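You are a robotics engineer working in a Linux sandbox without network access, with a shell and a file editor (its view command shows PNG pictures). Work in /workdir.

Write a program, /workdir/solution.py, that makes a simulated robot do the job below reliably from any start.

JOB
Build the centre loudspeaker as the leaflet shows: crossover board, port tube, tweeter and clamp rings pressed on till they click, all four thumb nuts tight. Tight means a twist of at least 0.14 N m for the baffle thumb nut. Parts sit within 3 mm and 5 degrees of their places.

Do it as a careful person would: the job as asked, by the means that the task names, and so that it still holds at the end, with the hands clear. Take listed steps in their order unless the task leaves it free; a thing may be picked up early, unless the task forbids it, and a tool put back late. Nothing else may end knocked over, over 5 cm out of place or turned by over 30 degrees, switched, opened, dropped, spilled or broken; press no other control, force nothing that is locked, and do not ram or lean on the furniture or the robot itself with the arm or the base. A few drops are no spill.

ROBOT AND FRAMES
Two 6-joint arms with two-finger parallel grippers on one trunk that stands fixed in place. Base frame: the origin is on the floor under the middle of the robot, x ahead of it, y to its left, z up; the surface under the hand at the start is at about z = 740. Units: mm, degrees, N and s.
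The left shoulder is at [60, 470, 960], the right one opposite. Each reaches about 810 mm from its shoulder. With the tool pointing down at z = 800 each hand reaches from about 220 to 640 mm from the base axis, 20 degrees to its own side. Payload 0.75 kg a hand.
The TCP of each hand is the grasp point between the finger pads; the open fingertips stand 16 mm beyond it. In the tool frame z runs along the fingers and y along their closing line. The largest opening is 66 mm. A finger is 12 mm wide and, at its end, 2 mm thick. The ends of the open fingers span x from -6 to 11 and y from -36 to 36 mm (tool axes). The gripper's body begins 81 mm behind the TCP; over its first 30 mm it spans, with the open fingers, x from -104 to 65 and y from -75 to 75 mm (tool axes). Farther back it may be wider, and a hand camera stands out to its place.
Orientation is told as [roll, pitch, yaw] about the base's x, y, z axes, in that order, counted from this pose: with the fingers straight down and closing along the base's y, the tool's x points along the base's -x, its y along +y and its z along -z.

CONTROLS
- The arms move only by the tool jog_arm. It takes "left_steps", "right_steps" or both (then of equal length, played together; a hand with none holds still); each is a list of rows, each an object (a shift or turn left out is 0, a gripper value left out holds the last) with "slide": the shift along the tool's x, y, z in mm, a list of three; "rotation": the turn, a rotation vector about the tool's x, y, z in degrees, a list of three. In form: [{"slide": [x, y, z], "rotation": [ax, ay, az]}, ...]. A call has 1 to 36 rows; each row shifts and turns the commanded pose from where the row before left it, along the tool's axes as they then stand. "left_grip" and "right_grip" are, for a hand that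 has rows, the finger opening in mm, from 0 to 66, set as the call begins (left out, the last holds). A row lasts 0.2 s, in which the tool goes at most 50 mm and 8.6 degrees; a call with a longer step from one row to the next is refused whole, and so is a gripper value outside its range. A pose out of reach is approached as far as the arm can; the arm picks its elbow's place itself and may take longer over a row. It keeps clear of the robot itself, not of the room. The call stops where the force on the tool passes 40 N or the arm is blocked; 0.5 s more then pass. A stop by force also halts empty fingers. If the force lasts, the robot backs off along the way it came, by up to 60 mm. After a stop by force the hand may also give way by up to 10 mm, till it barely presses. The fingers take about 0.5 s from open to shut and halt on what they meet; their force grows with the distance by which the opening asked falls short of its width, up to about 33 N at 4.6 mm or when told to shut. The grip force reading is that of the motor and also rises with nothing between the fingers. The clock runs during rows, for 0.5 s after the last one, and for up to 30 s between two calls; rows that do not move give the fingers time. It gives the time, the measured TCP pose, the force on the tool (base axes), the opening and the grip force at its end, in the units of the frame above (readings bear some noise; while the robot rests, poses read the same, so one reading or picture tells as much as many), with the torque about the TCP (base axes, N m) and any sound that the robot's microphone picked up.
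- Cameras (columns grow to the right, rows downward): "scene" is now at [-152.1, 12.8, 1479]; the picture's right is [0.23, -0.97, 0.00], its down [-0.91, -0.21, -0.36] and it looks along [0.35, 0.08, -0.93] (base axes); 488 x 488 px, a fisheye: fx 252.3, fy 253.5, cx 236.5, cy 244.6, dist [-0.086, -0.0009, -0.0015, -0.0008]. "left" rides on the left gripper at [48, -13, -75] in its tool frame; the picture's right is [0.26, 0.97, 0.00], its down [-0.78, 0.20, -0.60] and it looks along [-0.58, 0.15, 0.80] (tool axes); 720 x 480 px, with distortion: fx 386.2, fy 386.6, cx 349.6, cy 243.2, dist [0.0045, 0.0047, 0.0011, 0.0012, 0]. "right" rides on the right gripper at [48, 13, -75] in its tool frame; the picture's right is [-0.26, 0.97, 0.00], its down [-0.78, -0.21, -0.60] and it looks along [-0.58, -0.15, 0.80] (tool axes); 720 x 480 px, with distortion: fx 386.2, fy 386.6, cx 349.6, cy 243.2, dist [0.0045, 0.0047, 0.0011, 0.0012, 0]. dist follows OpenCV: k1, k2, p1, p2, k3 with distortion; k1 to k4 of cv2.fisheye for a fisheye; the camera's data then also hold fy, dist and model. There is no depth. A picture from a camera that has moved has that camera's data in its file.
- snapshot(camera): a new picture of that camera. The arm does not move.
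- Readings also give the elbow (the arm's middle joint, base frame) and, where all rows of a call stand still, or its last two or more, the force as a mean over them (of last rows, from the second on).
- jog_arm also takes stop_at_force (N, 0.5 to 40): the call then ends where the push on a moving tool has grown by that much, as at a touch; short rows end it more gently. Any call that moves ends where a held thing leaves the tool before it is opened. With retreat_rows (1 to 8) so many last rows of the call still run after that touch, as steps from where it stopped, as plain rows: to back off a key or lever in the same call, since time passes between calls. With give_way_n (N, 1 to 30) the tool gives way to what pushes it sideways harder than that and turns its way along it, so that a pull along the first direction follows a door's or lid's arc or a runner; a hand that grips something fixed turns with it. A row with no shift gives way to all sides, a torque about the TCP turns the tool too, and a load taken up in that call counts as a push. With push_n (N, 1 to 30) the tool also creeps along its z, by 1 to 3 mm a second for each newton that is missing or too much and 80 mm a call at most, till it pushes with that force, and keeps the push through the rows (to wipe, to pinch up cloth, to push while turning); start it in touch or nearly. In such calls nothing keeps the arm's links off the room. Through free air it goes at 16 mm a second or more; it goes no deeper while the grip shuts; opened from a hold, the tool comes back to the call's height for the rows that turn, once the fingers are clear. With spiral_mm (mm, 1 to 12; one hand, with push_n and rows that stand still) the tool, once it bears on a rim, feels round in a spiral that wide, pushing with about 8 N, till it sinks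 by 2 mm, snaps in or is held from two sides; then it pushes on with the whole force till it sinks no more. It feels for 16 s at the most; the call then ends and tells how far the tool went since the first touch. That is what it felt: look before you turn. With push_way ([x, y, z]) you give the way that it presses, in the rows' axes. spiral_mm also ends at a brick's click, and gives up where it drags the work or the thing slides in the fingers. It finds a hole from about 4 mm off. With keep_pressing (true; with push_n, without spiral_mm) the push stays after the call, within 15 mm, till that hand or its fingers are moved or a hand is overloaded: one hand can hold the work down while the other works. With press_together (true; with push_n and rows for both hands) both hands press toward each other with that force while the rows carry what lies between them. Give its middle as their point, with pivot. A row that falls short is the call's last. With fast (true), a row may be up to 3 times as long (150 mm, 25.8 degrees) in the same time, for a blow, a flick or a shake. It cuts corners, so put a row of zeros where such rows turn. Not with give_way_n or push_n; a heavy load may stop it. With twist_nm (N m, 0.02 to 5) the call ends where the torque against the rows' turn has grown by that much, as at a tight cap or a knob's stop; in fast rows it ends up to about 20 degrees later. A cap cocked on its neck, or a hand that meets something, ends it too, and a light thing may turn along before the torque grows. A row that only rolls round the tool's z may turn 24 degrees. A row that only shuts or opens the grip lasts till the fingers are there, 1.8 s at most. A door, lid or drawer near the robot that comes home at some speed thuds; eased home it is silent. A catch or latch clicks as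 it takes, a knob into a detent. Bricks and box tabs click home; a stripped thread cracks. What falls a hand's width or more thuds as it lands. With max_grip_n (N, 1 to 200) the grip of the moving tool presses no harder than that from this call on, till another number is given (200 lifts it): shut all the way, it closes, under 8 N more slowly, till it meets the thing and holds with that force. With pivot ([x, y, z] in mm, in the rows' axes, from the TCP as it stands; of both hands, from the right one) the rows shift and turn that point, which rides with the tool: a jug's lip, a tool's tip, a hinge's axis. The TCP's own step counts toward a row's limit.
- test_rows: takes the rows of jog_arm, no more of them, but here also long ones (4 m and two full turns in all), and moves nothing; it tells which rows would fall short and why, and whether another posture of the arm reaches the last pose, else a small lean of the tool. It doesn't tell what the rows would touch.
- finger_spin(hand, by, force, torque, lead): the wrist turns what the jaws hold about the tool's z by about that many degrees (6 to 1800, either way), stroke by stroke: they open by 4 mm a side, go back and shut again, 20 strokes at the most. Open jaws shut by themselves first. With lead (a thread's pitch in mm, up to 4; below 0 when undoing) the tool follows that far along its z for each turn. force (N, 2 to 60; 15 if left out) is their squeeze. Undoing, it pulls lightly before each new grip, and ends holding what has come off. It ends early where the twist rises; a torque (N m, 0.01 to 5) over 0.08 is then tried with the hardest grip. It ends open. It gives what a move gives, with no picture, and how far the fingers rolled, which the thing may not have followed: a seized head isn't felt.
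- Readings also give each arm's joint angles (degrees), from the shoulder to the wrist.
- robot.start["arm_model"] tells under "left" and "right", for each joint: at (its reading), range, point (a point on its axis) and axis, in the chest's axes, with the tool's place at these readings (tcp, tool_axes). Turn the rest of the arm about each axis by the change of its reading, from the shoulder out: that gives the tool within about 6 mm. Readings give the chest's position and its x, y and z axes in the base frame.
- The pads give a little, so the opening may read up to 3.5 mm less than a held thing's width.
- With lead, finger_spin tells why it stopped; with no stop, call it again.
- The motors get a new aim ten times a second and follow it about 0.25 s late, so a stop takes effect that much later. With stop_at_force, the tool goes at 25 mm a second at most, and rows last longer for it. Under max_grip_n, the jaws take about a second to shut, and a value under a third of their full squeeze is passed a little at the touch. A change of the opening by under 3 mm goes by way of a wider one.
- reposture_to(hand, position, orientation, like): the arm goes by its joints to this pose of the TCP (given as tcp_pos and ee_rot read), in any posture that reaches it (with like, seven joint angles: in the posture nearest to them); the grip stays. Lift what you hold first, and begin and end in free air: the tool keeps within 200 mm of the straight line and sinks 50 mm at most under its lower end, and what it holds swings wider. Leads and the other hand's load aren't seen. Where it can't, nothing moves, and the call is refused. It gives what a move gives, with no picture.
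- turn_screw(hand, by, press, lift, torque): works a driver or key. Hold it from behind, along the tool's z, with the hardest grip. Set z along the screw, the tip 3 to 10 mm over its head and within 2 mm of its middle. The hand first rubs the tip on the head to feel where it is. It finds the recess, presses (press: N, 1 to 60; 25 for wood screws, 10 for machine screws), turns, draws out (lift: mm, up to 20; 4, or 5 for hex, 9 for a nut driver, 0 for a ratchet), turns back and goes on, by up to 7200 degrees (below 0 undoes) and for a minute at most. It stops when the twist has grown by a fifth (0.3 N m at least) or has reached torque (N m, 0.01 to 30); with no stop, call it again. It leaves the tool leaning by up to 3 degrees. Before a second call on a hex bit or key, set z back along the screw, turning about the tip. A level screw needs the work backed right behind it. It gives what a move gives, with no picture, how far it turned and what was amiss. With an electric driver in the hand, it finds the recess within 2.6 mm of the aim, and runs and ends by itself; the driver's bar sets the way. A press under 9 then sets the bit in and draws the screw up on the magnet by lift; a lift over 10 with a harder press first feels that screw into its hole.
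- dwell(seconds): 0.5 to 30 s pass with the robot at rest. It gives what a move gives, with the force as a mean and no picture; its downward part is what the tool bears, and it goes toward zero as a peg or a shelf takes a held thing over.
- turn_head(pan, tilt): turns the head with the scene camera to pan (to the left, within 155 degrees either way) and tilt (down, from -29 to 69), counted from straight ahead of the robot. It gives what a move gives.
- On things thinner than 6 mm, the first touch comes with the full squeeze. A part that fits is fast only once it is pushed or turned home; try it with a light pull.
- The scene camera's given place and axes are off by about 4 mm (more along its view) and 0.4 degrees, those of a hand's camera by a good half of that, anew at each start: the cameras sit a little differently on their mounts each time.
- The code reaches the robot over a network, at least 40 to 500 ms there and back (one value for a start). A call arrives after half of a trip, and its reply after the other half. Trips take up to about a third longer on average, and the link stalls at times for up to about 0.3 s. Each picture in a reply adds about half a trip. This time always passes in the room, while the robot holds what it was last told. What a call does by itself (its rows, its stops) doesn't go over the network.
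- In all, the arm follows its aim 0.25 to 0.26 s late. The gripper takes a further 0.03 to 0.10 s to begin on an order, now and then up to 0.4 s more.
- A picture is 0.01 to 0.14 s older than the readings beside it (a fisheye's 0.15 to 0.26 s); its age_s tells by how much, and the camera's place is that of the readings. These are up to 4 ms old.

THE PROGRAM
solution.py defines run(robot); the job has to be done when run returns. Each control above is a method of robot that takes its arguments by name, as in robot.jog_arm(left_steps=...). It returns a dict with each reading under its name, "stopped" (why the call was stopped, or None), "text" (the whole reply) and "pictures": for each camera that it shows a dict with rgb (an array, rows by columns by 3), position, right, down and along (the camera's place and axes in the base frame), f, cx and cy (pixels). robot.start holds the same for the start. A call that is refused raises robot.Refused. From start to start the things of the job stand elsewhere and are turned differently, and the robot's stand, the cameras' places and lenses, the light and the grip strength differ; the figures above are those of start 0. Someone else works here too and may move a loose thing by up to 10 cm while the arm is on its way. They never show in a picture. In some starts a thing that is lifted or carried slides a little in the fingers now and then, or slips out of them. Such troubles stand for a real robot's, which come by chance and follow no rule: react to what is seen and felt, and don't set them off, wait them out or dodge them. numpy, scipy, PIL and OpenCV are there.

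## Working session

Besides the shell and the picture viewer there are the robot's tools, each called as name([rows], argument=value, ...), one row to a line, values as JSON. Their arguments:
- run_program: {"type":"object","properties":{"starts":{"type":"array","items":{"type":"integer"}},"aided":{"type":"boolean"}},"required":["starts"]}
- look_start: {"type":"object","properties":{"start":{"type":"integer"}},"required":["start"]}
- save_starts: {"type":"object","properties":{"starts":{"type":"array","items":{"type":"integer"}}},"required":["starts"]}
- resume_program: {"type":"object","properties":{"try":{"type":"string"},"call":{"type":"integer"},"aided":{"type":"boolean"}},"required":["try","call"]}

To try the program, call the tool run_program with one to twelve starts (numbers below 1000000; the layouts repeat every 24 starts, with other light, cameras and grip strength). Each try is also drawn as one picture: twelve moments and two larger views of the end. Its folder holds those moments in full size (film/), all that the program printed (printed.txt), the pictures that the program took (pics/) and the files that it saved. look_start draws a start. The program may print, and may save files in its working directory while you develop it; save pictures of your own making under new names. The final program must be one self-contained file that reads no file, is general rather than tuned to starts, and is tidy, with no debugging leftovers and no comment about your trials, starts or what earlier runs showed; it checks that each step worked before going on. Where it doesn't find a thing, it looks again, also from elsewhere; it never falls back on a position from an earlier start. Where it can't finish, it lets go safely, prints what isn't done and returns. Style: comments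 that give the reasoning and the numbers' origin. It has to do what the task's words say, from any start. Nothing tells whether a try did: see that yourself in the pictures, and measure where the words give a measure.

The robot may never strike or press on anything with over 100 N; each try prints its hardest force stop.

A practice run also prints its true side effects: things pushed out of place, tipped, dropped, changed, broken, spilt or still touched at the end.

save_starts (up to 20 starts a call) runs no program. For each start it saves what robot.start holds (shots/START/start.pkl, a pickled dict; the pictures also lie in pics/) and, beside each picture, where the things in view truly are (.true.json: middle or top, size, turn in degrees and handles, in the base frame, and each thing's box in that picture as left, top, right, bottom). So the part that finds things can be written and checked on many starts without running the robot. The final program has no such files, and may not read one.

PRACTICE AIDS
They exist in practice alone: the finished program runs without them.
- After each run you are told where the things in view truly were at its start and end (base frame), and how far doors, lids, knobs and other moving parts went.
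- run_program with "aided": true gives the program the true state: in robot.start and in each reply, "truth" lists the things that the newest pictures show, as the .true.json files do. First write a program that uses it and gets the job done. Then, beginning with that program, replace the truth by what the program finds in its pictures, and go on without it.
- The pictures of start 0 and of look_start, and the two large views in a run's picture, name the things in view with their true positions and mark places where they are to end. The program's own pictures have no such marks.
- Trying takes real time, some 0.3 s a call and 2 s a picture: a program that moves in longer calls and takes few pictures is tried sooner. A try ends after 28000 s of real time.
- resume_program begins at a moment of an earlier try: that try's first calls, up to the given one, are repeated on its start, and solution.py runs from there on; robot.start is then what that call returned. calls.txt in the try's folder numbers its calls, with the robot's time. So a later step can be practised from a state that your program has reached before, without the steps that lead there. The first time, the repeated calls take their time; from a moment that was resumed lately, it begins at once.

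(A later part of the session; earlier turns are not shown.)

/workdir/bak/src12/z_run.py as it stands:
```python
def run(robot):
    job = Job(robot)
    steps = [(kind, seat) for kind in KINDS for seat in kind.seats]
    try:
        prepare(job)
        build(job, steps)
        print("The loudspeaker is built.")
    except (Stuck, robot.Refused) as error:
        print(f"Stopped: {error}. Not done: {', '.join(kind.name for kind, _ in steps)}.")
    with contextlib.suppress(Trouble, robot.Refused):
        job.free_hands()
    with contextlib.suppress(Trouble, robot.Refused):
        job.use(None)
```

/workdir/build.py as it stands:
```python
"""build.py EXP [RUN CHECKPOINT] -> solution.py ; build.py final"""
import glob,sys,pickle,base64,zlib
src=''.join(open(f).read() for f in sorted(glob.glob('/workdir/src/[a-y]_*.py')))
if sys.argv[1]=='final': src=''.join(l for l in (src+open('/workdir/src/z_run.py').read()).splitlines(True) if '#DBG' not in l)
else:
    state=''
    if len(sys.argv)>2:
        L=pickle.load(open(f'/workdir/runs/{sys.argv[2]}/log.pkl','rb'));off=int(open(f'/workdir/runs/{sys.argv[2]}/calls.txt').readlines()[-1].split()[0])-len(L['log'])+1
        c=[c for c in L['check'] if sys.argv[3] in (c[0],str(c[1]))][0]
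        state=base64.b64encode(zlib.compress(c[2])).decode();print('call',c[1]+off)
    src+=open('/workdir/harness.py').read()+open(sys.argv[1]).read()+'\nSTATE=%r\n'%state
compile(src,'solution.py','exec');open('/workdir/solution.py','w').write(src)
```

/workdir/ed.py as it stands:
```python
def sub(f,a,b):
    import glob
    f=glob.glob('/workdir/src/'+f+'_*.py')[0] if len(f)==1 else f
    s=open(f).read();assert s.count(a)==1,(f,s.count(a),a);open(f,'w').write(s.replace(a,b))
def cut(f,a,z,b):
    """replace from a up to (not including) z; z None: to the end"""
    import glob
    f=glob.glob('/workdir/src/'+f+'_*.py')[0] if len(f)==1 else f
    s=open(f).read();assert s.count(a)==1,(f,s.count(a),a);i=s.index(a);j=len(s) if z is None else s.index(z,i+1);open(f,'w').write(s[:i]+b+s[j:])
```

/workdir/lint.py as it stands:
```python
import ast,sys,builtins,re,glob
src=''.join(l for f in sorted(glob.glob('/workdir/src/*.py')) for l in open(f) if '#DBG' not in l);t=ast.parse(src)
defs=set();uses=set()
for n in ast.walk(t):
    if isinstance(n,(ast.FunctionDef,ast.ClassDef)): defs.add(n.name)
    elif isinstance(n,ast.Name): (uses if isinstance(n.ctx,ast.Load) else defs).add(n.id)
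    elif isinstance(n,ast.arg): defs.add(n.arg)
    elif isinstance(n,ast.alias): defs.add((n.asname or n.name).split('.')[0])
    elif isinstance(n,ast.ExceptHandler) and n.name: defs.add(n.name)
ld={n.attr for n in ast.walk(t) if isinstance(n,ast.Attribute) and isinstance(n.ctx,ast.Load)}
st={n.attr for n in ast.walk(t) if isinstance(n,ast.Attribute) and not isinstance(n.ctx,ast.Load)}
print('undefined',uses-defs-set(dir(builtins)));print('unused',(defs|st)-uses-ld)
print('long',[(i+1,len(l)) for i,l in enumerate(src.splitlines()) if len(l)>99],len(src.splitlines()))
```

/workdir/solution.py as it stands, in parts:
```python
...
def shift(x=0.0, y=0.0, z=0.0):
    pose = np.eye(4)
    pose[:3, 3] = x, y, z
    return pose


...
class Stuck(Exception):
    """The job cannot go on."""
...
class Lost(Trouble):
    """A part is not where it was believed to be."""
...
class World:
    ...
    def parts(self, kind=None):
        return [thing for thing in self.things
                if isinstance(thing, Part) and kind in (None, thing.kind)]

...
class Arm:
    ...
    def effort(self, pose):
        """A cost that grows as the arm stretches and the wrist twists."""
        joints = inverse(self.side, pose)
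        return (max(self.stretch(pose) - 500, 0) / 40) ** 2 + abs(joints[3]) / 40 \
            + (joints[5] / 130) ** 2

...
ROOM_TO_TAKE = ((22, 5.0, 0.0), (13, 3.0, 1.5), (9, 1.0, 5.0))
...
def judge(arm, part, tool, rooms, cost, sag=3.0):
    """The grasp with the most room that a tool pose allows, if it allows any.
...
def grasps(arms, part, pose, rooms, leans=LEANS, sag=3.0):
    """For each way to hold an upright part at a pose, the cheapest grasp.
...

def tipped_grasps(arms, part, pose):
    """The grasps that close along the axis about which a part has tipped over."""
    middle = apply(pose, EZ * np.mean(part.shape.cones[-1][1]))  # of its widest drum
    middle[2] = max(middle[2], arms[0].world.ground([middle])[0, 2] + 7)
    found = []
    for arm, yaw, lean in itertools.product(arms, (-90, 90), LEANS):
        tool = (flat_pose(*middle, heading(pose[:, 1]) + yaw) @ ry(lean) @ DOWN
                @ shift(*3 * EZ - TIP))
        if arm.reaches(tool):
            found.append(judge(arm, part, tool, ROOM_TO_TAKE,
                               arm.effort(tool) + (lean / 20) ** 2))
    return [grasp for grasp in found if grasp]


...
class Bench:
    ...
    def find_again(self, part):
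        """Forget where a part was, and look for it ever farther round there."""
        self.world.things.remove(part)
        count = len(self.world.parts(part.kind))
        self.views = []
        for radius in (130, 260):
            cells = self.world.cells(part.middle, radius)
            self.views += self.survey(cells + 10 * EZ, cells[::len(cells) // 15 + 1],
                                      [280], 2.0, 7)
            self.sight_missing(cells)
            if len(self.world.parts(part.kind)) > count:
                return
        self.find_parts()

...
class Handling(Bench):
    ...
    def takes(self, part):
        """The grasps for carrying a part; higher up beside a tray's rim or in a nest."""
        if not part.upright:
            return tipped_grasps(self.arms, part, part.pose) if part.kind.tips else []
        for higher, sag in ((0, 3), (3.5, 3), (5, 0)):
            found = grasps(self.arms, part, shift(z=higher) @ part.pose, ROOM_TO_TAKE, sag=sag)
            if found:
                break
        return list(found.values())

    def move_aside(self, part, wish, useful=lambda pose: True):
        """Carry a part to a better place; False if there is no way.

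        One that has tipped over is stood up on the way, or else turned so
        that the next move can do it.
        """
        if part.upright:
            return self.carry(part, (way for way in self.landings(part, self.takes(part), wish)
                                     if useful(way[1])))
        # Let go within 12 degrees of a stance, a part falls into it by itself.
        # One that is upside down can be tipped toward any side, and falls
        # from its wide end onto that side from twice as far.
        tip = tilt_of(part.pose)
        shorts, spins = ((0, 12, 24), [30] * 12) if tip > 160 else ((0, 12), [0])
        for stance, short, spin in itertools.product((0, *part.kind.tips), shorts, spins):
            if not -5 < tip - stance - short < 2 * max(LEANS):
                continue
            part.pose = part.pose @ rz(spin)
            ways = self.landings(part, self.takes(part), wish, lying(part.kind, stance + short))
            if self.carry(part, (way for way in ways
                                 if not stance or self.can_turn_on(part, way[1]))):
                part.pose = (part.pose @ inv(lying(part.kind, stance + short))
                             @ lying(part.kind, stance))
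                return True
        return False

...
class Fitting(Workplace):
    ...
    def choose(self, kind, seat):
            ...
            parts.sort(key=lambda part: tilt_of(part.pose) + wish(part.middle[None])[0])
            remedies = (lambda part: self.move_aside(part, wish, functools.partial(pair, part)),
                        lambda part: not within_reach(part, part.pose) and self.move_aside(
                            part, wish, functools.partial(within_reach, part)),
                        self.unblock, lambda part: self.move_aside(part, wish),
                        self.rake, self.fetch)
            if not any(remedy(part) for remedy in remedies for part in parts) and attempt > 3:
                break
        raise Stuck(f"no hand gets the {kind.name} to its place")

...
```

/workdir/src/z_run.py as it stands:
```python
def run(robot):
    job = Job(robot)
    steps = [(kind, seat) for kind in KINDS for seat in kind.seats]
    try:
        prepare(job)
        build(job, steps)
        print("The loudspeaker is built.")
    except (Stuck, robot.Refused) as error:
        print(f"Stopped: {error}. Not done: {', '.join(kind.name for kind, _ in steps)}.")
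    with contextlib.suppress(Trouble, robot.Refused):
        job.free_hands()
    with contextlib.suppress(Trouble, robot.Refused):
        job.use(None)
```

```bash
cd /workdir && python3 - <<'E'
from ed import *
sub('j','def tipped_grasps(arms, part, pose):','def tipped_grasps(arms, part, pose, sag=3.0):')
sub('j','''            found.append(judge(arm, part, tool, ROOM_TO_TAKE,
                               arm.effort(tool) + (lean / 20) ** 2))
''','''            cost = arm.effort(tool) + (lean / 20) ** 2 + max(-lean, 0) / 5
            found.append(judge(arm, part, tool, ROOM_TO_TAKE, cost, sag))
''')
cut('l','        if not part.upright:\n            return tipped_grasps','    def move_aside','''        for higher, sag in ((0, 3), (3.5, 3), (5, 0)):
            if part.upright:
                found = grasps(self.arms, part, shift(z=higher) @ part.pose, ROOM_TO_TAKE,
                               sag=sag).values()
            else:  # on its side, it must be held no higher than its axis
                found = part.kind.tips and tipped_grasps(
                    self.arms, part, shift(z=higher / 3) @ part.pose, sag)
            if found:
                break
        return list(found)

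''')
sub('n','raise Stuck(f"no hand gets the {kind.name} to its place")','raise Lost(parts[0], "lies where no hand gets it")')
E
cat t85.py; export OMP_NUM_THREADS=1; timeout 200 python3 t85.py 3 WOOFER TWEETER RING TUBE 2>&1 | tail -30; python3 build.py final; python3 lint.py; wc solution.py
```

```text
"""dry: tipped parts at random places"""
from t38 import *
def go(a):
    st,name,tip=a;K=G[name];rng=np.random.default_rng(st)
    b=make(st,Dry);b.ev=[];b.world.cabinet=b.cabinet;t0=time.time()
    for a in b.arms: a.travel=a.glide=a.creep=lambda *x,**k:None
    b.draw_near();b.ev=[]
    b.world.things=[t for t in b.world.things if not isinstance(t,Part) or KINDS.index(t.kind)>KINDS.index(K)]
    while 1:
        xy=apply(b.world.trays[0].pose,(rng.uniform(-150,100),rng.uniform(-130,130),0))
        p=Part(K,shift(*b.world.ground([xy])[0])@rz(rng.uniform(0,360))@lying(K,tip))
        if b.world.clearance(apply(p.pose,K.body.samples[:,:3])+EZ)>0: break
    b.world.things.append(p)
    b.fetch=lambda p:False
    try: b.choose(K,K.seats[0])
    except Stuck as e: b.ev.append('!!!')
    return '%d %s %d d%d %s %.0fs'%(st,name,tip,distances(xy).min(),' '.join(b.ev),time.time()-t0)
if __name__=='__main__':
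    G['print']=lambda *a,**k:None
    from multiprocessing import Pool
    for l in Pool(2).imap(go,[(st,n,t) for n in sys.argv[2:] for t in G[n].tips for st in range(int(sys.argv[1]))]): builtins.print(l,flush=True)
0 WOOFER 75 d573 [woofer r44 75>0] [woofer l38] 5s
1 WOOFER 75 d458 [woofer r30 75>0] 5s
2 WOOFER 75 d349 [woofer r30 75>0] 6s
0 WOOFER 180 d573 [woofer r44 179>87] [woofer l38 75>0] 5s
1 WOOFER 180 d458 [woofer r50 180>87] [woofer l50 75>0] 6s
2 WOOFER 180 d349 [woofer r44 180>87] [woofer l44 75>0] 6s
0 TWEETER 72 d547 [tweeter r44 72>0] [tweeter r0] 6s
1 TWEETER 72 d529 [tweeter r30 72>0] 5s
2 TWEETER 72 d349 [tweeter r38 72>0] 6s
0 TWEETER 180 d515 [tweeter r20 179>180] [tweeter r50 180>84] [tweeter r30 72>0] 15s
1 TWEETER 180 d458 [tweeter r50 180>84] [tweeter l38 72>0] 7s
2 TWEETER 180 d349 [tweeter r44 180>84] [tweeter r30 72>0] 6s
0 RING 90 d573 [ring r50 90>0] [ring r44] 6s
1 RING 90 d510 [ring r20 90>90] [ring l30 90>12] 6s
2 RING 90 d349 [ring r50 90>0] 6s
0 RING 180 d573 [ring r38 179>90] [ring l44 90>0] 6s
1 RING 180 d458 [ring r38 180>90] [ring l50 90>0] 6s
2 RING 180 d349 [ring r44 180>90] [ring l50 90>0] 7s
0 TUBE 85 d573 [tube r44 85>0] 5s
1 TUBE 85 d520 [tube r30 85>85] [tube l44 85>0] 6s
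2 TUBE 85 d349 [tube r50 85>0] 7s
0 TUBE 180 d573 [tube r50 179>97] [tube r44 85>0] 29s
1 TUBE 180 d458 [tube r50 180>85] [tube l44 85>0] 8s
2 TUBE 180 d349 [tube r44 180>85] [tube l38 85>0] 9s
undefined set()
unused {'run', '_'}
long [] 3111
  3111  17368 146395 solution.py
```

```bash
cd /workdir && python3 - <<'E'
from ed import *
sub('k','        self.world.things.remove(part)\n','        self.world.things = [thing for thing in self.world.things if thing is not part]\n')
E
grep -n "def find_again" -A22 src/m_cabinet*; python3 build.py final; python3 lint.py; rm -rf bak/src12; cp -r src bak/src12; cp solution.py bak/final039.py; grep -c DBG solution.py
```

```text
52:    def find_again(self, thing):
53-        """As for small parts, but the cabinet and the baffle are sought from the head."""
54-        def from_head(shape, z):
55-            region = place_of(thing.pose)[:, None] + np.outer((120, 120, 40), (-1, 1))
56-            fit = self.head_view().scan(shape, z, *region)
57-            return self.head_error @ fit.pose if fit.good(0.4) else thing.pose
58-
59-        if thing is self.cabinet:
60-            self.move_cabinet(from_head(
61-                CLOSED_CABINET if self.world.fitted(BAFFLE) else rim_shape(), TABLE))
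62-            self.free_hands()
63-            self.measure_cabinet(1)
64-        elif thing.kind is BAFFLE:
65-            for pose in (from_head(thing.shape, TABLE + BAR_TOP), thing.origin, thing.pose):
66-                thing.pose = pose
67-                fit = fit_in_all(self.look_closely(thing.middle, 200, 3), thing.shape, pose,
68-                                 (6, 6, 4, 2, 2, 3))
69-                print('  baffle %.2f' % fit.share, fit.count, difference(fit.pose, thing.origin).round(1))  #DBG
70-                if fit.good(0.66):
71-                    thing.pose = fit.pose
72-                    return
73-            raise Lost(thing, "is not to be seen")
74-        else:
undefined set()
unused {'run', '_'}
long [] 3111
0
```

run_program(starts=[120,121,122,123,124,125,126,127,128,129,130,131])

```text
start 120: the program ran to its end; ended at 2569 s after 1273 calls; force stops 0; side effects: none; picture: runs/039_start120/film.png
truly, at the start (base frame, mm): speaker cabinet middle [542.0, 114.0, 788.0], turned -90.0 degrees; window brace middle [547.0, 380.0, 778.0], turned -8.0 degrees; front baffle middle [535.0, 523.0, 762.0], turned -8.0 degrees; felt pad middle [417.0, 183.0, 751.0], turned 44.0 degrees; felt pad middle [382.0, 97.0, 751.0], turned -88.0 degrees; woofer middle [425.0, -230.0, 767.0], turned 107.0 degrees; woofer middle [399.0, -3.0, 761.0], turned -15.0 degrees; crossover board middle [661.0, 81.0, 751.0], turned 106.0 degrees; tweeter middle [742.0, -244.0, 752.0], turned 84.0 degrees; port tube middle [489.0, -138.0, 773.0], turned 170.0 degrees; clamp ring middle [494.0, -405.0, 746.0], turned 12.0 degrees; clamp ring middle [515.0, -200.0, 752.0], turned -90.0 degrees; baffle thumb nut middle [372.0, -370.0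, 747.0], turned 165.0 degrees; baffle thumb nut middle [427.0, -294.0, 753.0], turned -58.0 degrees; baffle thumb nut middle [698.0, -331.0, 747.0], turned 52.0 degrees; baffle thumb nut middle [547.0, -146.0, 753.0], turned -5.0 degrees
truly, at the end (base frame, mm): speaker cabinet middle [387.0, 88.0, 788.0], turned -93.0 degrees; front baffle middle [386.0, 82.0, 819.0], turned -94.0 degrees; woofer middle [381.0, 8.0, 811.0], turned -120.0 degrees; woofer middle [389.0, 128.0, 811.0], turned -15.0 degrees; tweeter middle [385.0, 68.0, 821.0], turned -84.0 degrees; port tube middle [393.0, 186.0, 806.0], turned -149.0 degrees; clamp ring middle [381.0, 8.0, 830.0], turned -52.0 degrees; clamp ring middle [389.0, 128.0, 830.0], turned 25.0 degrees; orange plug middle [400.0, -521.0, 746.0], turned -175.0 degrees; orange plug middle [440.0, -521.0, 746.0], turned -80.0 degrees; red plug middle [474.0, -521.0, 746.0], turned -6.0 degrees; orange lead middle [420.0, -663.0, 742.0]; red plug middle [514.0, -521.0, 746.0], turned -144.0 degrees; red lead middle [494.0, -663.0, 742.0]; speaker panel tray middle [525.0, 448.0, 749.0], turned -98.0 degrees; yellow plug middle [548.0, -521.0, 746.0], turned -175.0 degrees
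Trying again: the felt pad is no longer where it lay.
The loudspeaker is built.

start 121: the program ran to its end; ended at 2086 s after 1201 calls; force stops 0; side effects: none; picture: runs/039_start121/film.png
truly, at the start (base frame, mm): speaker cabinet middle [495.0, 66.0, 788.0], turned -90.0 degrees; window brace middle [512.0, 330.0, 778.0], turned 0.0 degrees; front baffle middle [480.0, 470.0, 762.0], turned 0.0 degrees; felt pad middle [370.0, 330.0, 757.0], turned 0.0 degrees; felt pad middle [356.0, 185.0, 751.0], turned -104.0 degrees; woofer middle [644.0, -233.0, 761.0], turned 171.0 degrees; woofer middle [621.0, -63.0, 761.0], turned -156.0 degrees; crossover board middle [579.0, 365.0, 757.0], turned 88.0 degrees; tweeter middle [312.0, -309.0, 752.0], turned -138.0 degrees; port tube middle [432.0, -287.0, 773.0], turned 177.0 degrees; clamp ring middle [331.0, 76.0, 746.0], turned -162.0 degrees; clamp ring middle [579.0, -445.0, 746.0], turned 172.0 degrees; baffle thumb nut middle [377.0, -57.0, 747.0], turned -56.0 degrees; baffle thumb nut middle [641.0, -168.0, 747.0], turned 97.0 degrees; baffle thumb nut middle [530.0, -193.0, 753.0], turned -97.0 degrees; speaker driver tray middle [470.0, -240.0, 746.0], turned -90.0 degrees
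truly, at the end (base frame, mm): speaker cabinet middle [336.0, 51.0, 788.0], turned -91.0 degrees; front baffle middle [337.0, 45.0, 819.0], turned -91.0 degrees; woofer middle [336.0, -29.0, 811.0], turned 156.0 degrees; woofer middle [337.0, 91.0, 811.0], turned -95.0 degrees; tweeter middle [336.0, 31.0, 821.0], turned -18.0 degrees; port tube middle [338.0, 149.0, 806.0], turned -123.0 degrees; clamp ring middle [337.0, 91.0, 830.0], turned -79.0 degrees; clamp ring middle [336.0, -29.0, 830.0], turned -130.0 degrees; baffle thumb nut middle [378.0, -89.0, 831.0], turned -86.0 degrees; baffle thumb nut middle [382.0, 179.0, 831.0], turned -80.0 degrees; orange plug middle [350.0, -571.0, 746.0], turned -175.0 degrees; orange plug middle [390.0, -571.0, 746.0], turned -80.0 degrees; red plug middle [424.0, -571.0, 746.0], turned -6.0 degrees; red plug middle [464.0, -571.0, 746.0], turned -144.0 degrees; orange lead middle [370.0, -713.0, 742.0]; yellow plug middle [498.0, -571.0, 746.0], turned -175.0 degrees
Trying again: the clamp ring is no longer where it lay.
The loudspeaker is built.

start 122: the program ran to its end; ended at 2192 s after 1221 calls; force stops 0; side effects: none; picture: runs/039_start122/film.png
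truly, at the start (base frame, mm): speaker cabinet middle [493.0, -56.0, 788.0], turned -167.0 degrees; window brace middle [520.0, 282.0, 778.0], turned -3.0 degrees; front baffle middle [496.0, 423.0, 762.0], turned -3.0 degrees; felt pad middle [375.0, 104.0, 751.0], turned 69.0 degrees; felt pad middle [424.0, 304.0, 757.0], turned 134.0 degrees; woofer middle [703.0, -341.0, 761.0], turned -170.0 degrees; woofer middle [681.0, -238.0, 761.0], turned 177.0 degrees; crossover board middle [610.0, 98.0, 751.0], turned 146.0 degrees; tweeter middle [442.0, -314.0, 758.0], turned -108.0 degrees; port tube middle [313.0, -190.0, 767.0], turned -163.0 degrees; clamp ring middle [489.0, 126.0, 746.0], turned -153.0 degrees; clamp ring middle [602.0, -490.0, 746.0], turned -42.0 degrees; baffle thumb nut middle [486.0, -258.0, 753.0], turned -96.0 degrees; baffle thumb nut middle [447.0, -461.0, 747.0], turned 126.0 degrees; baffle thumb nut middle [319.0, -301.0, 747.0], turned 72.0 degrees; baffle thumb nut middle [316.0, -346.0, 747.0], turned 99.0 degrees
truly, at the end (base frame, mm): speaker cabinet middle [354.0, 30.0, 788.0], turned -97.0 degrees; front baffle middle [353.0, 24.0, 819.0], turned -97.0 degrees; woofer middle [344.0, -50.0, 811.0], turned -28.0 degrees; woofer middle [359.0, 69.0, 811.0], turned 95.0 degrees; tweeter middle [352.0, 10.0, 821.0], turned -69.0 degrees; port tube middle [367.0, 127.0, 806.0], turned -128.0 degrees; clamp ring middle [359.0, 69.0, 830.0], turned 50.0 degrees; clamp ring middle [344.0, -50.0, 830.0], turned 11.0 degrees; baffle thumb nut middle [413.0, 151.0, 831.0], turned -47.0 degrees; baffle thumb nut middle [380.0, -115.0, 831.0], turned 147.0 degrees; orange plug middle [350.0, -621.0, 746.0], turned -175.0 degrees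; orange plug middle [390.0, -621.0, 746.0], turned -80.0 degrees; red plug middle [424.0, -621.0, 746.0], turned -6.0 degrees; red plug middle [464.0, -621.0, 746.0], turned -144.0 degrees; blue gig t-shirt middle [442.0, 749.0, 793.0], its own corners (two of the hem, then the upper outer ends) [[532.0, 719.0, 742.0], [487.0, 737.0, 741.0], [518.0, 809.0, 755.0], [520.0, 787.0, 742.0]], the middle of its top edge [400.0, 748.0, 838.0], 10% lying open; yellow plug middle [498.0, -621.0, 746.0], turned -175.0 degrees
The loudspeaker is built.

start 123: the program ran to its end; ended at 2221 s after 1319 calls; force stops 0; side effects: none; picture: runs/039_start123/film.png
truly, at the start (base frame, mm): speaker cabinet middle [558.0, 20.0, 788.0], turned -111.0 degrees; window brace middle [508.0, 284.0, 778.0], turned 0.0 degrees; front baffle middle [477.0, 424.0, 762.0], turned 0.0 degrees; felt pad middle [420.0, 310.0, 757.0], turned -139.0 degrees; felt pad middle [401.0, 58.0, 751.0], turned -160.0 degrees; woofer middle [739.0, -408.0, 761.0], turned 111.0 degrees; woofer middle [464.0, -322.0, 767.0], turned 0.0 degrees; crossover board middle [698.0, 336.0, 751.0], turned -53.0 degrees; tweeter middle [328.0, -464.0, 752.0], turned -149.0 degrees; port tube middle [451.0, -506.0, 767.0], turned 131.0 degrees; clamp ring middle [659.0, -290.0, 746.0], turned 83.0 degrees; clamp ring middle [448.0, -222.0, 752.0], turned -102.0 degrees; baffle thumb nut middle [590.0, -259.0, 753.0], turned 5.0 degrees; baffle thumb nut middle [516.0, -210.0, 753.0], turned 1.0 degrees; baffle thumb nut middle [419.0, -34.0, 747.0], turned -130.0 degrees; baffle thumb nut middle [416.0, -101.0, 747.0], turned 170.0 degrees
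truly, at the end (base frame, mm): speaker cabinet middle [390.0, 53.0, 788.0], turned -113.0 degrees; front baffle middle [388.0, 47.0, 819.0], turned -113.0 degrees; woofer middle [360.0, -21.0, 811.0], turned 89.0 degrees; woofer middle [406.0, 90.0, 811.0], turned 143.0 degrees; tweeter middle [383.0, 35.0, 821.0], turned 41.0 degrees; port tube middle [428.0, 143.0, 806.0], turned -146.0 degrees; clamp ring middle [406.0, 90.0, 830.0], turned 157.0 degrees; clamp ring middle [359.0, -21.0, 830.0], turned -80.0 degrees; baffle thumb nut middle [480.0, 155.0, 831.0], turned 50.0 degrees; orange plug middle [350.0, -621.0, 746.0], turned -175.0 degrees; orange plug middle [390.0, -621.0, 746.0], turned -80.0 degrees; red plug middle [424.0, -621.0, 746.0], turned -6.0 degrees; red plug middle [464.0, -621.0, 746.0], turned -144.0 degrees; blue gig t-shirt middle [442.0, 749.0, 793.0], its own corners (two of the hem, then the upper outer ends) [[532.0, 719.0, 742.0], [487.0, 737.0, 741.0], [518.0, 809.0, 755.0], [520.0, 787.0, 742.0]], the middle of its top edge [400.0, 748.0, 838.0], 10% lying open; yellow plug middle [498.0, -621.0, 746.0], turned -175.0 degrees; orange lead middle [370.0, -763.0, 742.0]
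Trying again: the tweeter slipped out of the fingers.
The loudspeaker is built.

start 124: the program ran to its end; ended at 2362 s after 1375 calls; force stops 0; side effects: none; picture: runs/039_start124/film.png
truly, at the start (base frame, mm): speaker cabinet middle [508.0, 146.0, 788.0], turned -88.0 degrees; window brace middle [500.0, 430.0, 778.0], turned -1.0 degrees; front baffle middle [470.0, 570.0, 762.0], turned -1.0 degrees; felt pad middle [355.0, 211.0, 751.0], turned -6.0 degrees; felt pad middle [566.0, 441.0, 757.0], turned 98.0 degrees; woofer middle [630.0, 67.0, 761.0], turned -172.0 degrees; woofer middle [538.0, -221.0, 767.0], turned -113.0 degrees; crossover board middle [627.0, 274.0, 751.0], turned -102.0 degrees; tweeter middle [397.0, 4.0, 752.0], turned -105.0 degrees; port tube middle [382.0, -241.0, 773.0], turned -160.0 degrees; clamp ring middle [381.0, -86.0, 752.0], turned 74.0 degrees; clamp ring middle [621.0, -25.0, 746.0], turned 98.0 degrees; baffle thumb nut middle [650.0, 175.0, 747.0], turned -56.0 degrees; baffle thumb nut middle [293.0, -133.0, 747.0], turned -93.0 degrees; baffle thumb nut middle [361.0, 75.0, 747.0], turned 136.0 degrees; baffle thumb nut middle [644.0, -133.0, 747.0], turned 179.0 degrees
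truly, at the end (base frame, mm): speaker cabinet middle [342.0, 198.0, 788.0], turned -88.0 degrees; front baffle middle [343.0, 191.0, 819.0], turned -88.0 degrees; woofer middle [342.0, 237.0, 811.0], turned 115.0 degrees; woofer middle [346.0, 117.0, 811.0], turned 9.0 degrees; tweeter middle [343.0, 177.0, 821.0], turned -44.0 degrees; port tube middle [339.0, 295.0, 806.0], turned -114.0 degrees; clamp ring middle [341.0, 237.0, 830.0], turned -104.0 degrees; clamp ring middle [345.0, 117.0, 830.0], turned 145.0 degrees; baffle thumb nut middle [391.0, 59.0, 831.0], turned 65.0 degrees; orange plug middle [350.0, -471.0, 746.0], turned -175.0 degrees; orange plug middle [390.0, -471.0, 746.0], turned -80.0 degrees; orange lead middle [370.0, -613.0, 742.0]; red plug middle [424.0, -471.0, 746.0], turned -6.0 degrees; red lead middle [444.0, -613.0, 742.0]; red plug middle [464.0, -471.0, 746.0], turned -144.0 degrees; speaker panel tray middle [469.0, 495.0, 749.0], turned -91.0 degrees
The loudspeaker is built.

start 125: the program ran to its end; ended at 2468 s after 1272 calls; force stops 0; side effects: none; picture: runs/039_start125/film.png
truly, at the start (base frame, mm): speaker cabinet middle [533.0, 84.0, 788.0], turned 88.0 degrees; window brace middle [512.0, 330.0, 778.0], turned 0.0 degrees; front baffle middle [480.0, 470.0, 762.0], turned 0.0 degrees; felt pad middle [370.0, 330.0, 757.0], turned 0.0 degrees; felt pad middle [393.0, 158.0, 751.0], turned 37.0 degrees; woofer middle [310.0, -233.0, 761.0], turned -5.0 degrees; woofer middle [627.0, -123.0, 761.0], turned -154.0 degrees; crossover board middle [580.0, 330.0, 757.0], turned -90.0 degrees; tweeter middle [575.0, -281.0, 758.0], turned -78.0 degrees; port tube middle [397.0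, -7.0, 767.0], turned -11.0 degrees; clamp ring middle [473.0, -170.0, 752.0], turned 77.0 degrees; clamp ring middle [414.0, -318.0, 752.0], turned -158.0 degrees; baffle thumb nut middle [652.0, -333.0, 747.0], turned 16.0 degrees; baffle thumb nut middle [368.0, 65.0, 747.0], turned 63.0 degrees; baffle thumb nut middle [349.0, -397.0, 747.0], turned 55.0 degrees; baffle thumb nut middle [636.0, -242.0, 747.0], turned -169.0 degrees
truly, at the end (base frame, mm): speaker cabinet middle [351.0, 86.0, 788.0], turned 87.0 degrees; front baffle middle [351.0, 93.0, 819.0], turned 87.0 degrees; woofer middle [349.0, 47.0, 811.0], turned 170.0 degrees; woofer middle [356.0, 167.0, 811.0], turned 31.0 degrees; tweeter middle [352.0, 107.0, 821.0], turned 173.0 degrees; port tube middle [345.0, -11.0, 806.0], turned -15.0 degrees; clamp ring middle [356.0, 167.0, 830.0], turned -47.0 degrees; clamp ring middle [349.0, 47.0, 830.0], turned 32.0 degrees; baffle thumb nut middle [403.0, 224.0, 831.0], turned -127.0 degrees; orange plug middle [350.0, -571.0, 746.0], turned -175.0 degrees; orange plug middle [390.0, -571.0, 746.0], turned -80.0 degrees; red plug middle [424.0, -571.0, 746.0], turned -6.0 degrees; red plug middle [464.0, -571.0, 746.0], turned -144.0 degrees; orange lead middle [370.0, -713.0, 742.0]; yellow plug middle [498.0, -571.0, 746.0], turned -175.0 degrees; red lead middle [444.0, -713.0, 742.0]
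Trying again: the crossover board is no longer where it lay.
Trying again: the thumb nut is not between the fingers.
Trying again: the thumb nut is not between the fingers.
The loudspeaker is built.

start 126: the program ran to its end; ended at 2331 s after 1227 calls; force stops 0; side effects: none; picture: runs/039_start126/film.png
truly, at the start (base frame, mm): speaker cabinet middle [504.0, 85.0, 788.0], turned 91.0 degrees; window brace middle [510.0, 334.0, 778.0], turned 1.0 degrees; front baffle middle [475.0, 474.0, 762.0], turned 1.0 degrees; felt pad middle [361.0, 189.0, 751.0], turned 134.0 degrees; felt pad middle [423.0, 349.0, 757.0], turned 121.0 degrees; woofer middle [345.0, 43.0, 761.0], turned -29.0 degrees; woofer middle [309.0, -332.0, 761.0], turned -106.0 degrees; crossover board middle [644.0, 126.0, 751.0], turned -104.0 degrees; tweeter middle [390.0, -423.0, 752.0], turned 4.0 degrees; port tube middle [438.0, -248.0, 773.0], turned 100.0 degrees; clamp ring middle [538.0, -434.0, 746.0], turned 148.0 degrees; clamp ring middle [717.0, -308.0, 746.0], turned -4.0 degrees; baffle thumb nut middle [414.0, 65.0, 747.0], turned 16.0 degrees; baffle thumb nut middle [619.0, -430.0, 747.0], turned 19.0 degrees; baffle thumb nut middle [457.0, -427.0, 747.0], turned -178.0 degrees; speaker driver tray middle [466.0, -215.0, 746.0], turned -91.0 degrees
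truly, at the end (base frame, mm): speaker cabinet middle [362.0, 73.0, 788.0], turned 81.0 degrees; front baffle middle [364.0, 79.0, 819.0], turned 81.0 degrees; woofer middle [375.0, 152.0, 811.0], turned 159.0 degrees; woofer middle [356.0, 33.0, 811.0], turned 125.0 degrees; tweeter middle [366.0, 93.0, 821.0], turned 26.0 degrees; port tube middle [347.0, -24.0, 806.0], turned 124.0 degrees; clamp ring middle [356.0, 33.0, 830.0], turned 50.0 degrees; clamp ring middle [375.0, 152.0, 830.0], turned -12.0 degrees; baffle thumb nut middle [428.0, 204.0, 831.0], turned 79.0 degrees; orange plug middle [350.0, -571.0, 746.0], turned -175.0 degrees; orange plug middle [390.0, -571.0, 746.0], turned -80.0 degrees; red plug middle [424.0, -571.0, 746.0], turned -6.0 degrees; red plug middle [464.0, -571.0, 746.0], turned -144.0 degrees; orange lead middle [370.0, -713.0, 742.0]; yellow plug middle [498.0, -571.0, 746.0], turned -175.0 degrees; speaker panel tray middle [476.0, 399.0, 749.0], turned -89.0 degrees
The loudspeaker is built.

start 127: the program ran to its end; ended at 2555 s after 1364 calls; force stops 0; side effects: none; picture: runs/039_start127/film.png
truly, at the start (base frame, mm): speaker cabinet middle [505.0, 162.0, 788.0], turned -89.0 degrees; window brace middle [512.0, 430.0, 778.0], turned 0.0 degrees; front baffle middle [480.0, 570.0, 762.0], turned 0.0 degrees; felt pad middle [419.0, 448.0, 757.0], turned -94.0 degrees; felt pad middle [386.0, 255.0, 751.0], turned -158.0 degrees; woofer middle [701.0, -167.0, 761.0], turned -26.0 degrees; woofer middle [606.0, -315.0, 761.0], turned 155.0 degrees; crossover board middle [585.0, 460.0, 757.0], turned 82.0 degrees; tweeter middle [479.0, -180.0, 758.0], turned 22.0 degrees;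 port tube middle [619.0, 101.0, 767.0], turned 58.0 degrees; clamp ring middle [318.0, 106.0, 746.0], turned 143.0 degrees; clamp ring middle [479.0, -347.0, 746.0], turned -145.0 degrees; baffle thumb nut middle [399.0, 53.0, 747.0], turned 76.0 degrees; baffle thumb nut middle [386.0, 146.0, 747.0], turned -173.0 degrees; baffle thumb nut middle [392.0, -310.0, 747.0], turned -116.0 degrees; baffle thumb nut middle [292.0, -101.0, 747.0], turned -147.0 degrees
truly, at the end (base frame, mm): speaker cabinet middle [351.0, 184.0, 788.0], turned -92.0 degrees; front baffle middle [351.0, 178.0, 819.0], turned -92.0 degrees; woofer middle [353.0, 224.0, 811.0], turned -74.0 degrees; woofer middle [348.0, 104.0, 811.0], turned 108.0 degrees; tweeter middle [351.0, 164.0, 821.0], turned 18.0 degrees; port tube middle [355.0, 282.0, 806.0], turned -107.0 degrees; clamp ring middle [353.0, 224.0, 830.0], turned -114.0 degrees; clamp ring middle [348.0, 104.0, 830.0], turned -3.0 degrees; baffle thumb nut middle [391.0, 43.0, 831.0], turned 18.0 degrees; baffle thumb nut middle [303.0, 45.0, 831.0], turned 164.0 degrees; orange plug middle [350.0, -471.0, 746.0], turned -175.0 degrees; orange lead middle [370.0, -613.0, 742.0]; orange plug middle [390.0, -471.0, 746.0], turned -80.0 degrees; red plug middle [424.0, -471.0, 746.0], turned -6.0 degrees; red lead middle [444.0, -613.0, 742.0]; red plug middle [464.0, -471.0, 746.0], turned -144.0 degrees
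Trying again: the tweeter has turned too far in the fingers.
The loudspeaker is built.

start 128: the program ran to its end; ended at 2667 s after 1265 calls; force stops 0; side effects: none; picture: runs/039_start128/film.png
truly, at the start (base frame, mm): speaker cabinet middle [450.0, 70.0, 788.0], turned -90.0 degrees; window brace middle [462.0, 330.0, 778.0], turned 0.0 degrees; front baffle middle [430.0, 470.0, 762.0], turned 0.0 degrees; felt pad middle [320.0, 330.0, 757.0], turned 0.0 degrees; felt pad middle [607.0, 148.0, 751.0], turned 126.0 degrees; woofer middle [342.0, 105.0, 761.0], turned -114.0 degrees; woofer middle [612.0, -223.0, 761.0], turned -48.0 degrees; crossover board middle [536.0, 370.0, 757.0], turned -95.0 degrees; tweeter middle [336.0, -262.0, 758.0], turned -176.0 degrees; port tube middle [410.0, -208.0, 773.0], turned -171.0 degrees; clamp ring middle [605.0, -136.0, 746.0], turned 86.0 degrees; clamp ring middle [396.0, -398.0, 746.0], turned -92.0 degrees; baffle thumb nut middle [472.0, -95.0, 750.0], turned -170.0 degrees; baffle thumb nut middle [528.0, -85.0, 747.0], turned 18.0 degrees; baffle thumb nut middle [520.0, -197.0, 753.0], turned -129.0 degrees; speaker driver tray middle [420.0, -240.0, 746.0], turned -90.0 degrees
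truly, at the end (base frame, mm): speaker cabinet middle [297.0, 68.0, 788.0], turned -92.0 degrees; front baffle middle [296.0, 62.0, 819.0], turned -92.0 degrees; woofer middle [298.0, 108.0, 811.0], turned -145.0 degrees; woofer middle [294.0, -12.0, 811.0], turned 40.0 degrees; tweeter middle [296.0, 48.0, 821.0], turned -178.0 degrees; port tube middle [300.0, 166.0, 806.0], turned -113.0 degrees; clamp ring middle [298.0, 108.0, 830.0], turned 146.0 degrees; clamp ring middle [294.0, -12.0, 830.0], turned -91.0 degrees; baffle thumb nut middle [345.0, 195.0, 831.0], turned 54.0 degrees; baffle thumb nut middle [336.0, -73.0, 831.0], turned -174.0 degrees; orange plug middle [300.0, -571.0, 746.0], turned -175.0 degrees; orange plug middle [340.0, -571.0, 746.0], turned -80.0 degrees; red plug middle [374.0, -571.0, 746.0], turned -6.0 degrees; red plug middle [414.0, -571.0, 746.0], turned -144.0 degrees; yellow plug middle [448.0, -571.0, 746.0], turned -175.0 degrees; orange lead middle [320.0, -713.0, 742.0]
The loudspeaker is built.

start 129: the program ran to its end; ended at 2171 s after 1251 calls; force stops 0; side effects: none; picture: runs/039_start129/film.png
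truly, at the start (base frame, mm): speaker cabinet middle [541.0, 27.0, 788.0], turned -61.0 degrees; window brace middle [524.0, 285.0, 778.0], turned -1.0 degrees; front baffle middle [494.0, 426.0, 762.0], turned -1.0 degrees; felt pad middle [382.0, 287.0, 757.0], turned -1.0 degrees; felt pad middle [457.0, 286.0, 757.0], turned -1.0 degrees; woofer middle [494.0, -200.0, 767.0], turned -138.0 degrees; woofer middle [745.0, -343.0, 761.0], turned -89.0 degrees; crossover board middle [355.0, 74.0, 751.0], turned 11.0 degrees; tweeter middle [662.0, -271.0, 752.0], turned -57.0 degrees; port tube middle [469.0, -458.0, 767.0], turned 34.0 degrees; clamp ring middle [361.0, -319.0, 752.0], turned 91.0 degrees; clamp ring middle [379.0, -229.0, 752.0], turned 82.0 degrees; baffle thumb nut middle [390.0, -396.0, 753.0], turned 155.0 degrees; baffle thumb nut middle [672.0, -166.0, 747.0], turned 51.0 degrees; baffle thumb nut middle [312.0, -15.0, 747.0], turned -68.0 degrees; baffle thumb nut middle [357.0, -111.0, 747.0], turned 32.0 degrees
truly, at the end (base frame, mm): speaker cabinet middle [355.0, 19.0, 788.0], turned -82.0 degrees; front baffle middle [357.0, 13.0, 819.0], turned -82.0 degrees; felt pad middle [353.0, 48.0, 760.0], turned 98.0 degrees; woofer middle [351.0, 59.0, 811.0], turned -175.0 degrees; woofer middle [367.0, -61.0, 811.0], turned 54.0 degrees; crossover board middle [360.0, -17.0, 765.0], turned -82.0 degrees; tweeter middle [359.0, -1.0, 821.0], turned -78.0 degrees; port tube middle [343.0, 116.0, 806.0], turned 102.0 degrees; clamp ring middle [351.0, 58.0, 830.0], turned -37.0 degrees; clamp ring middle [367.0, -60.0, 830.0], turned 106.0 degrees; baffle thumb nut middle [418.0, -114.0, 831.0], turned 29.0 degrees; baffle thumb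 nut middle [382.0, 152.0, 831.0], turned 77.0 degrees; orange plug middle [350.0, -621.0, 746.0], turned -175.0 degrees; orange plug middle [390.0, -621.0, 746.0], turned -80.0 degrees; red plug middle [424.0, -621.0, 746.0], turned -6.0 degrees; blue gig t-shirt middle [442.0, 749.0, 793.0], its own corners (two of the hem, then the upper outer ends) [[532.0, 719.0, 742.0], [487.0, 737.0, 741.0], [518.0, 809.0, 755.0], [520.0, 787.0, 742.0]], the middle of its top edge [400.0, 748.0, 838.0], 10% lying open
Trying again: the thumb nut is no longer where it lay.
The loudspeaker is built.

start 130: the program ran to its end; ended at 2395 s after 1352 calls; force stops 0; side effects: none; picture: runs/039_start130/film.png
truly, at the start (base frame, mm): speaker cabinet middle [484.0, 68.0, 788.0], turned -94.0 degrees; window brace middle [516.0, 338.0, 778.0], turned 2.0 degrees; front baffle middle [480.0, 477.0, 762.0], turned 2.0 degrees; felt pad middle [449.0, 311.0, 757.0], turned -62.0 degrees; felt pad middle [606.0, 126.0, 751.0], turned 29.0 degrees; woofer middle [477.0, -201.0, 767.0], turned -160.0 degrees; woofer middle [317.0, -403.0, 761.0], turned 129.0 degrees; crossover board middle [368.0, 131.0, 751.0], turned 172.0 degrees; tweeter middle [306.0, -147.0, 752.0], turned -16.0 degrees; port tube middle [398.0, -438.0, 767.0], turned 28.0 degrees; clamp ring middle [341.0, 27.0, 746.0], turned 122.0 degrees; clamp ring middle [689.0, -273.0, 746.0], turned -114.0 degrees; baffle thumb nut middle [642.0, -389.0, 747.0], turned -30.0 degrees; baffle thumb nut middle [472.0, -399.0, 747.0], turned 6.0 degrees; baffle thumb nut middle [339.0, -61.0, 747.0], turned -137.0 degrees; speaker driver tray middle [470.0, -240.0, 746.0], turned -90.0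 degrees
truly, at the end (base frame, mm): speaker cabinet middle [359.0, 66.0, 788.0], turned -101.0 degrees; front baffle middle [358.0, 61.0, 819.0], turned -101.0 degrees; woofer middle [366.0, 106.0, 811.0], turned -51.0 degrees; woofer middle [343.0, -13.0, 811.0], turned 179.0 degrees; tweeter middle [355.0, 47.0, 821.0], turned -117.0 degrees; port tube middle [377.0, 163.0, 806.0], turned 90.0 degrees; clamp ring middle [366.0, 106.0, 830.0], turned -129.0 degrees; clamp ring middle [343.0, -12.0, 830.0], turned -21.0 degrees; baffle thumb nut middle [426.0, 184.0, 831.0], turned 17.0 degrees; orange plug middle [350.0, -571.0, 746.0], turned -175.0 degrees; orange plug middle [390.0, -571.0, 746.0], turned -80.0 degrees; red plug middle [424.0, -571.0, 746.0], turned -6.0 degrees; red plug middle [464.0, -571.0, 746.0], turned -144.0 degrees; orange lead middle [370.0, -713.0, 742.0]; yellow plug middle [498.0, -571.0, 746.0], turned -175.0 degrees; red lead middle [444.0, -713.0, 742.0]
The loudspeaker is built.

start 131: the program ran to its end; ended at 2377 s after 1262 calls; force stops 0; side effects: none; picture: runs/039_start131/film.png
truly, at the start (base frame, mm): speaker cabinet middle [414.0, 130.0, 788.0], turned -31.0 degrees; window brace middle [476.0, 378.0, 778.0], turned 4.0 degrees; front baffle middle [433.0, 515.0, 762.0], turned 4.0 degrees; felt pad middle [335.0, 367.0, 757.0], turned 4.0 degrees; felt pad middle [409.0, 373.0, 757.0], turned 4.0 degrees; woofer middle [502.0, -152.0, 767.0], turned -148.0 degrees; woofer middle [638.0, -216.0, 761.0], turned -8.0 degrees; crossover board middle [551.0, 390.0, 757.0], turned 12.0 degrees; tweeter middle [341.0, -165.0, 758.0], turned -26.0 degrees; port tube middle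 [562.0, -375.0, 767.0], turned -72.0 degrees; clamp ring middle [415.0, -112.0, 752.0], turned -90.0 degrees; clamp ring middle [415.0, -200.0, 752.0], turned -90.0 degrees; baffle thumb nut middle [365.0, -380.0, 747.0], turned -165.0 degrees; baffle thumb nut middle [566.0, -25.0, 747.0], turned -46.0 degrees; baffle thumb nut middle [306.0, -26.0, 747.0], turned -66.0 degrees; baffle thumb nut middle [357.0, -291.0, 753.0], turned 34.0 degrees
truly, at the end (base frame, mm): speaker cabinet middle [368.0, 221.0, 788.0], turned -7.0 degrees; front baffle middle [375.0, 220.0, 819.0], turned -7.0 degrees; woofer middle [329.0, 226.0, 811.0], turned -108.0 degrees; woofer middle [448.0, 210.0, 811.0], turned 31.0 degrees; tweeter middle [388.0, 218.0, 821.0], turned 12.0 degrees; port tube middle [271.0, 233.0, 806.0], turned -19.0 degrees; clamp ring middle [329.0, 226.0, 830.0], turned 96.0 degrees; clamp ring middle [448.0, 210.0, 830.0], turned -49.0 degrees; baffle thumb nut middle [501.0, 160.0, 831.0], turned -117.0 degrees; orange plug middle [300.0, -521.0, 746.0], turned -175.0 degrees; orange plug middle [340.0, -521.0, 746.0], turned -80.0 degrees; red plug middle [374.0, -521.0, 746.0], turned -6.0 degrees; red plug middle [414.0, -521.0, 746.0], turned -144.0 degrees; orange lead middle [320.0, -663.0, 742.0]; yellow plug middle [448.0, -521.0, 746.0], turned -175.0 degrees; red lead middle [394.0, -663.0, 742.0]
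The loudspeaker is built.
```

```bash
cd /workdir && cat endm.py inm.py && ls runs/039_start120 && python3 inm.py 039 && cp tmp/m.png tmp/m_in.png && python3 endm.py 039
```

```text
"""endm.py RUN : montage of the last hand pictures of each try"""
import sys,glob,cv2,numpy as np,re
T=[]
for d in sorted(glob.glob(f'runs/{sys.argv[1]}_start*')):
    fs=sorted(glob.glob(d+'/pics/*.png'),key=lambda f:int(f.split('/')[-1].split('_')[0]))
    fs=[f for f in fs if 'scene' not in f]
    im=cv2.resize(cv2.imread(fs[-1]),(480,320),interpolation=cv2.INTER_AREA)
    cv2.putText(im,d.split('_')[-1]+' '+fs[-1].split('/')[-1],(3,15),0,.55,(0,255,255),1);T.append(im)
    print(d,len(fs),fs[-1])
T+=[T[0]*0]*(-len(T)%3)
cv2.imwrite('tmp/m.png',np.vstack([np.hstack(T[i:i+3]) for i in range(0,len(T),3)]))
"""inm.py RUN : the last pictures of the open cabinet in each try (the last before the hand goes to the baffle)"""
import sys,glob,cv2,numpy as np,json,re
T=[]
num=lambda f:int(f.split('/')[-1].split('_')[0])
for d in sorted(glob.glob(f'runs/{sys.argv[1]}_start*')):
    fs=[f for f in sorted(glob.glob(d+'/pics/*.png'),key=num) if 'scene' not in f and 270<num(f)<700]
    R=[]
    for f in fs:
        im=cv2.imread(f)[::4,::4]
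        h=cv2.cvtColor(im,cv2.COLOR_BGR2HSV).astype(float)
        brown=(((h[...,0]<13)|(h[...,0]>170))&(h[...,1]>40)&(h[...,2]>55)&(h[...,2]<175))[10:70,50:130].mean()
        j=json.load(open(f[:-4]+'.json'))
        p,a=np.array(j['position']),np.array(j['along']);q=p+a*(800-p[2])/a[2]
        R.append((num(f),brown,q,f))
    print(d,' '.join(f'{n}:{b:.1f}({q[0]:.0f},{q[1]:.0f})' for n,b,q,f in R if n<520) if len(sys.argv)>2 else '')
    k=next(i for i in range(len(R)-5) if all(r[1]>0.22 for r in R[i:i+5]))
    cab=np.median([r[2] for r in R[k+2:k+7]],0)
    while np.linalg.norm(R[k][2]-cab)<170: k-=1
    while np.linalg.norm(R[k][2]-cab)>=170: k-=1
    for r in R[k-1:k+1]:
        im=cv2.resize(cv2.imread(r[3]),(390,260),interpolation=cv2.INTER_AREA)
        cv2.putText(im,d.split('_')[-1]+' '+str(r[0]),(3,15),0,.55,(0,255,255),1);T.append(im)
T+=[T[0]*0]*(-len(T)%4)
cv2.imwrite('tmp/m.png',np.vstack([np.hstack(T[i:i+4]) for i in range(0,len(T),4)]))
calls.txt
film
film.png
pics
printed.txt
solution.py
runs/039_start120 
runs/039_start121 
runs/039_start122 
runs/039_start123 
runs/039_start124 
runs/039_start125 
runs/039_start126 
runs/039_start127 
runs/039_start128 
runs/039_start129 
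runs/039_start130 
runs/039_start131 
runs/039_start120 244 runs/039_start120/pics/1337_right.png
runs/039_start121 230 runs/039_start121/pics/1261_right.png
runs/039_start122 244 runs/039_start122/pics/1282_right.png
runs/039_start123 245 runs/039_start123/pics/1380_right.png
runs/039_start124 260 runs/039_start124/pics/1438_left.png
runs/039_start125 250 runs/039_start125/pics/1337_left.png
runs/039_start126 234 runs/039_start126/pics/1292_left.png
runs/039_start127 246 runs/039_start127/pics/1429_left.png
runs/039_start128 252 runs/039_start128/pics/1329_right.png
runs/039_start129 238 runs/039_start129/pics/1313_right.png
runs/039_start130 252 runs/039_start130/pics/1416_right.png
runs/039_start131 245 runs/039_start131/pics/1323_left.png
```

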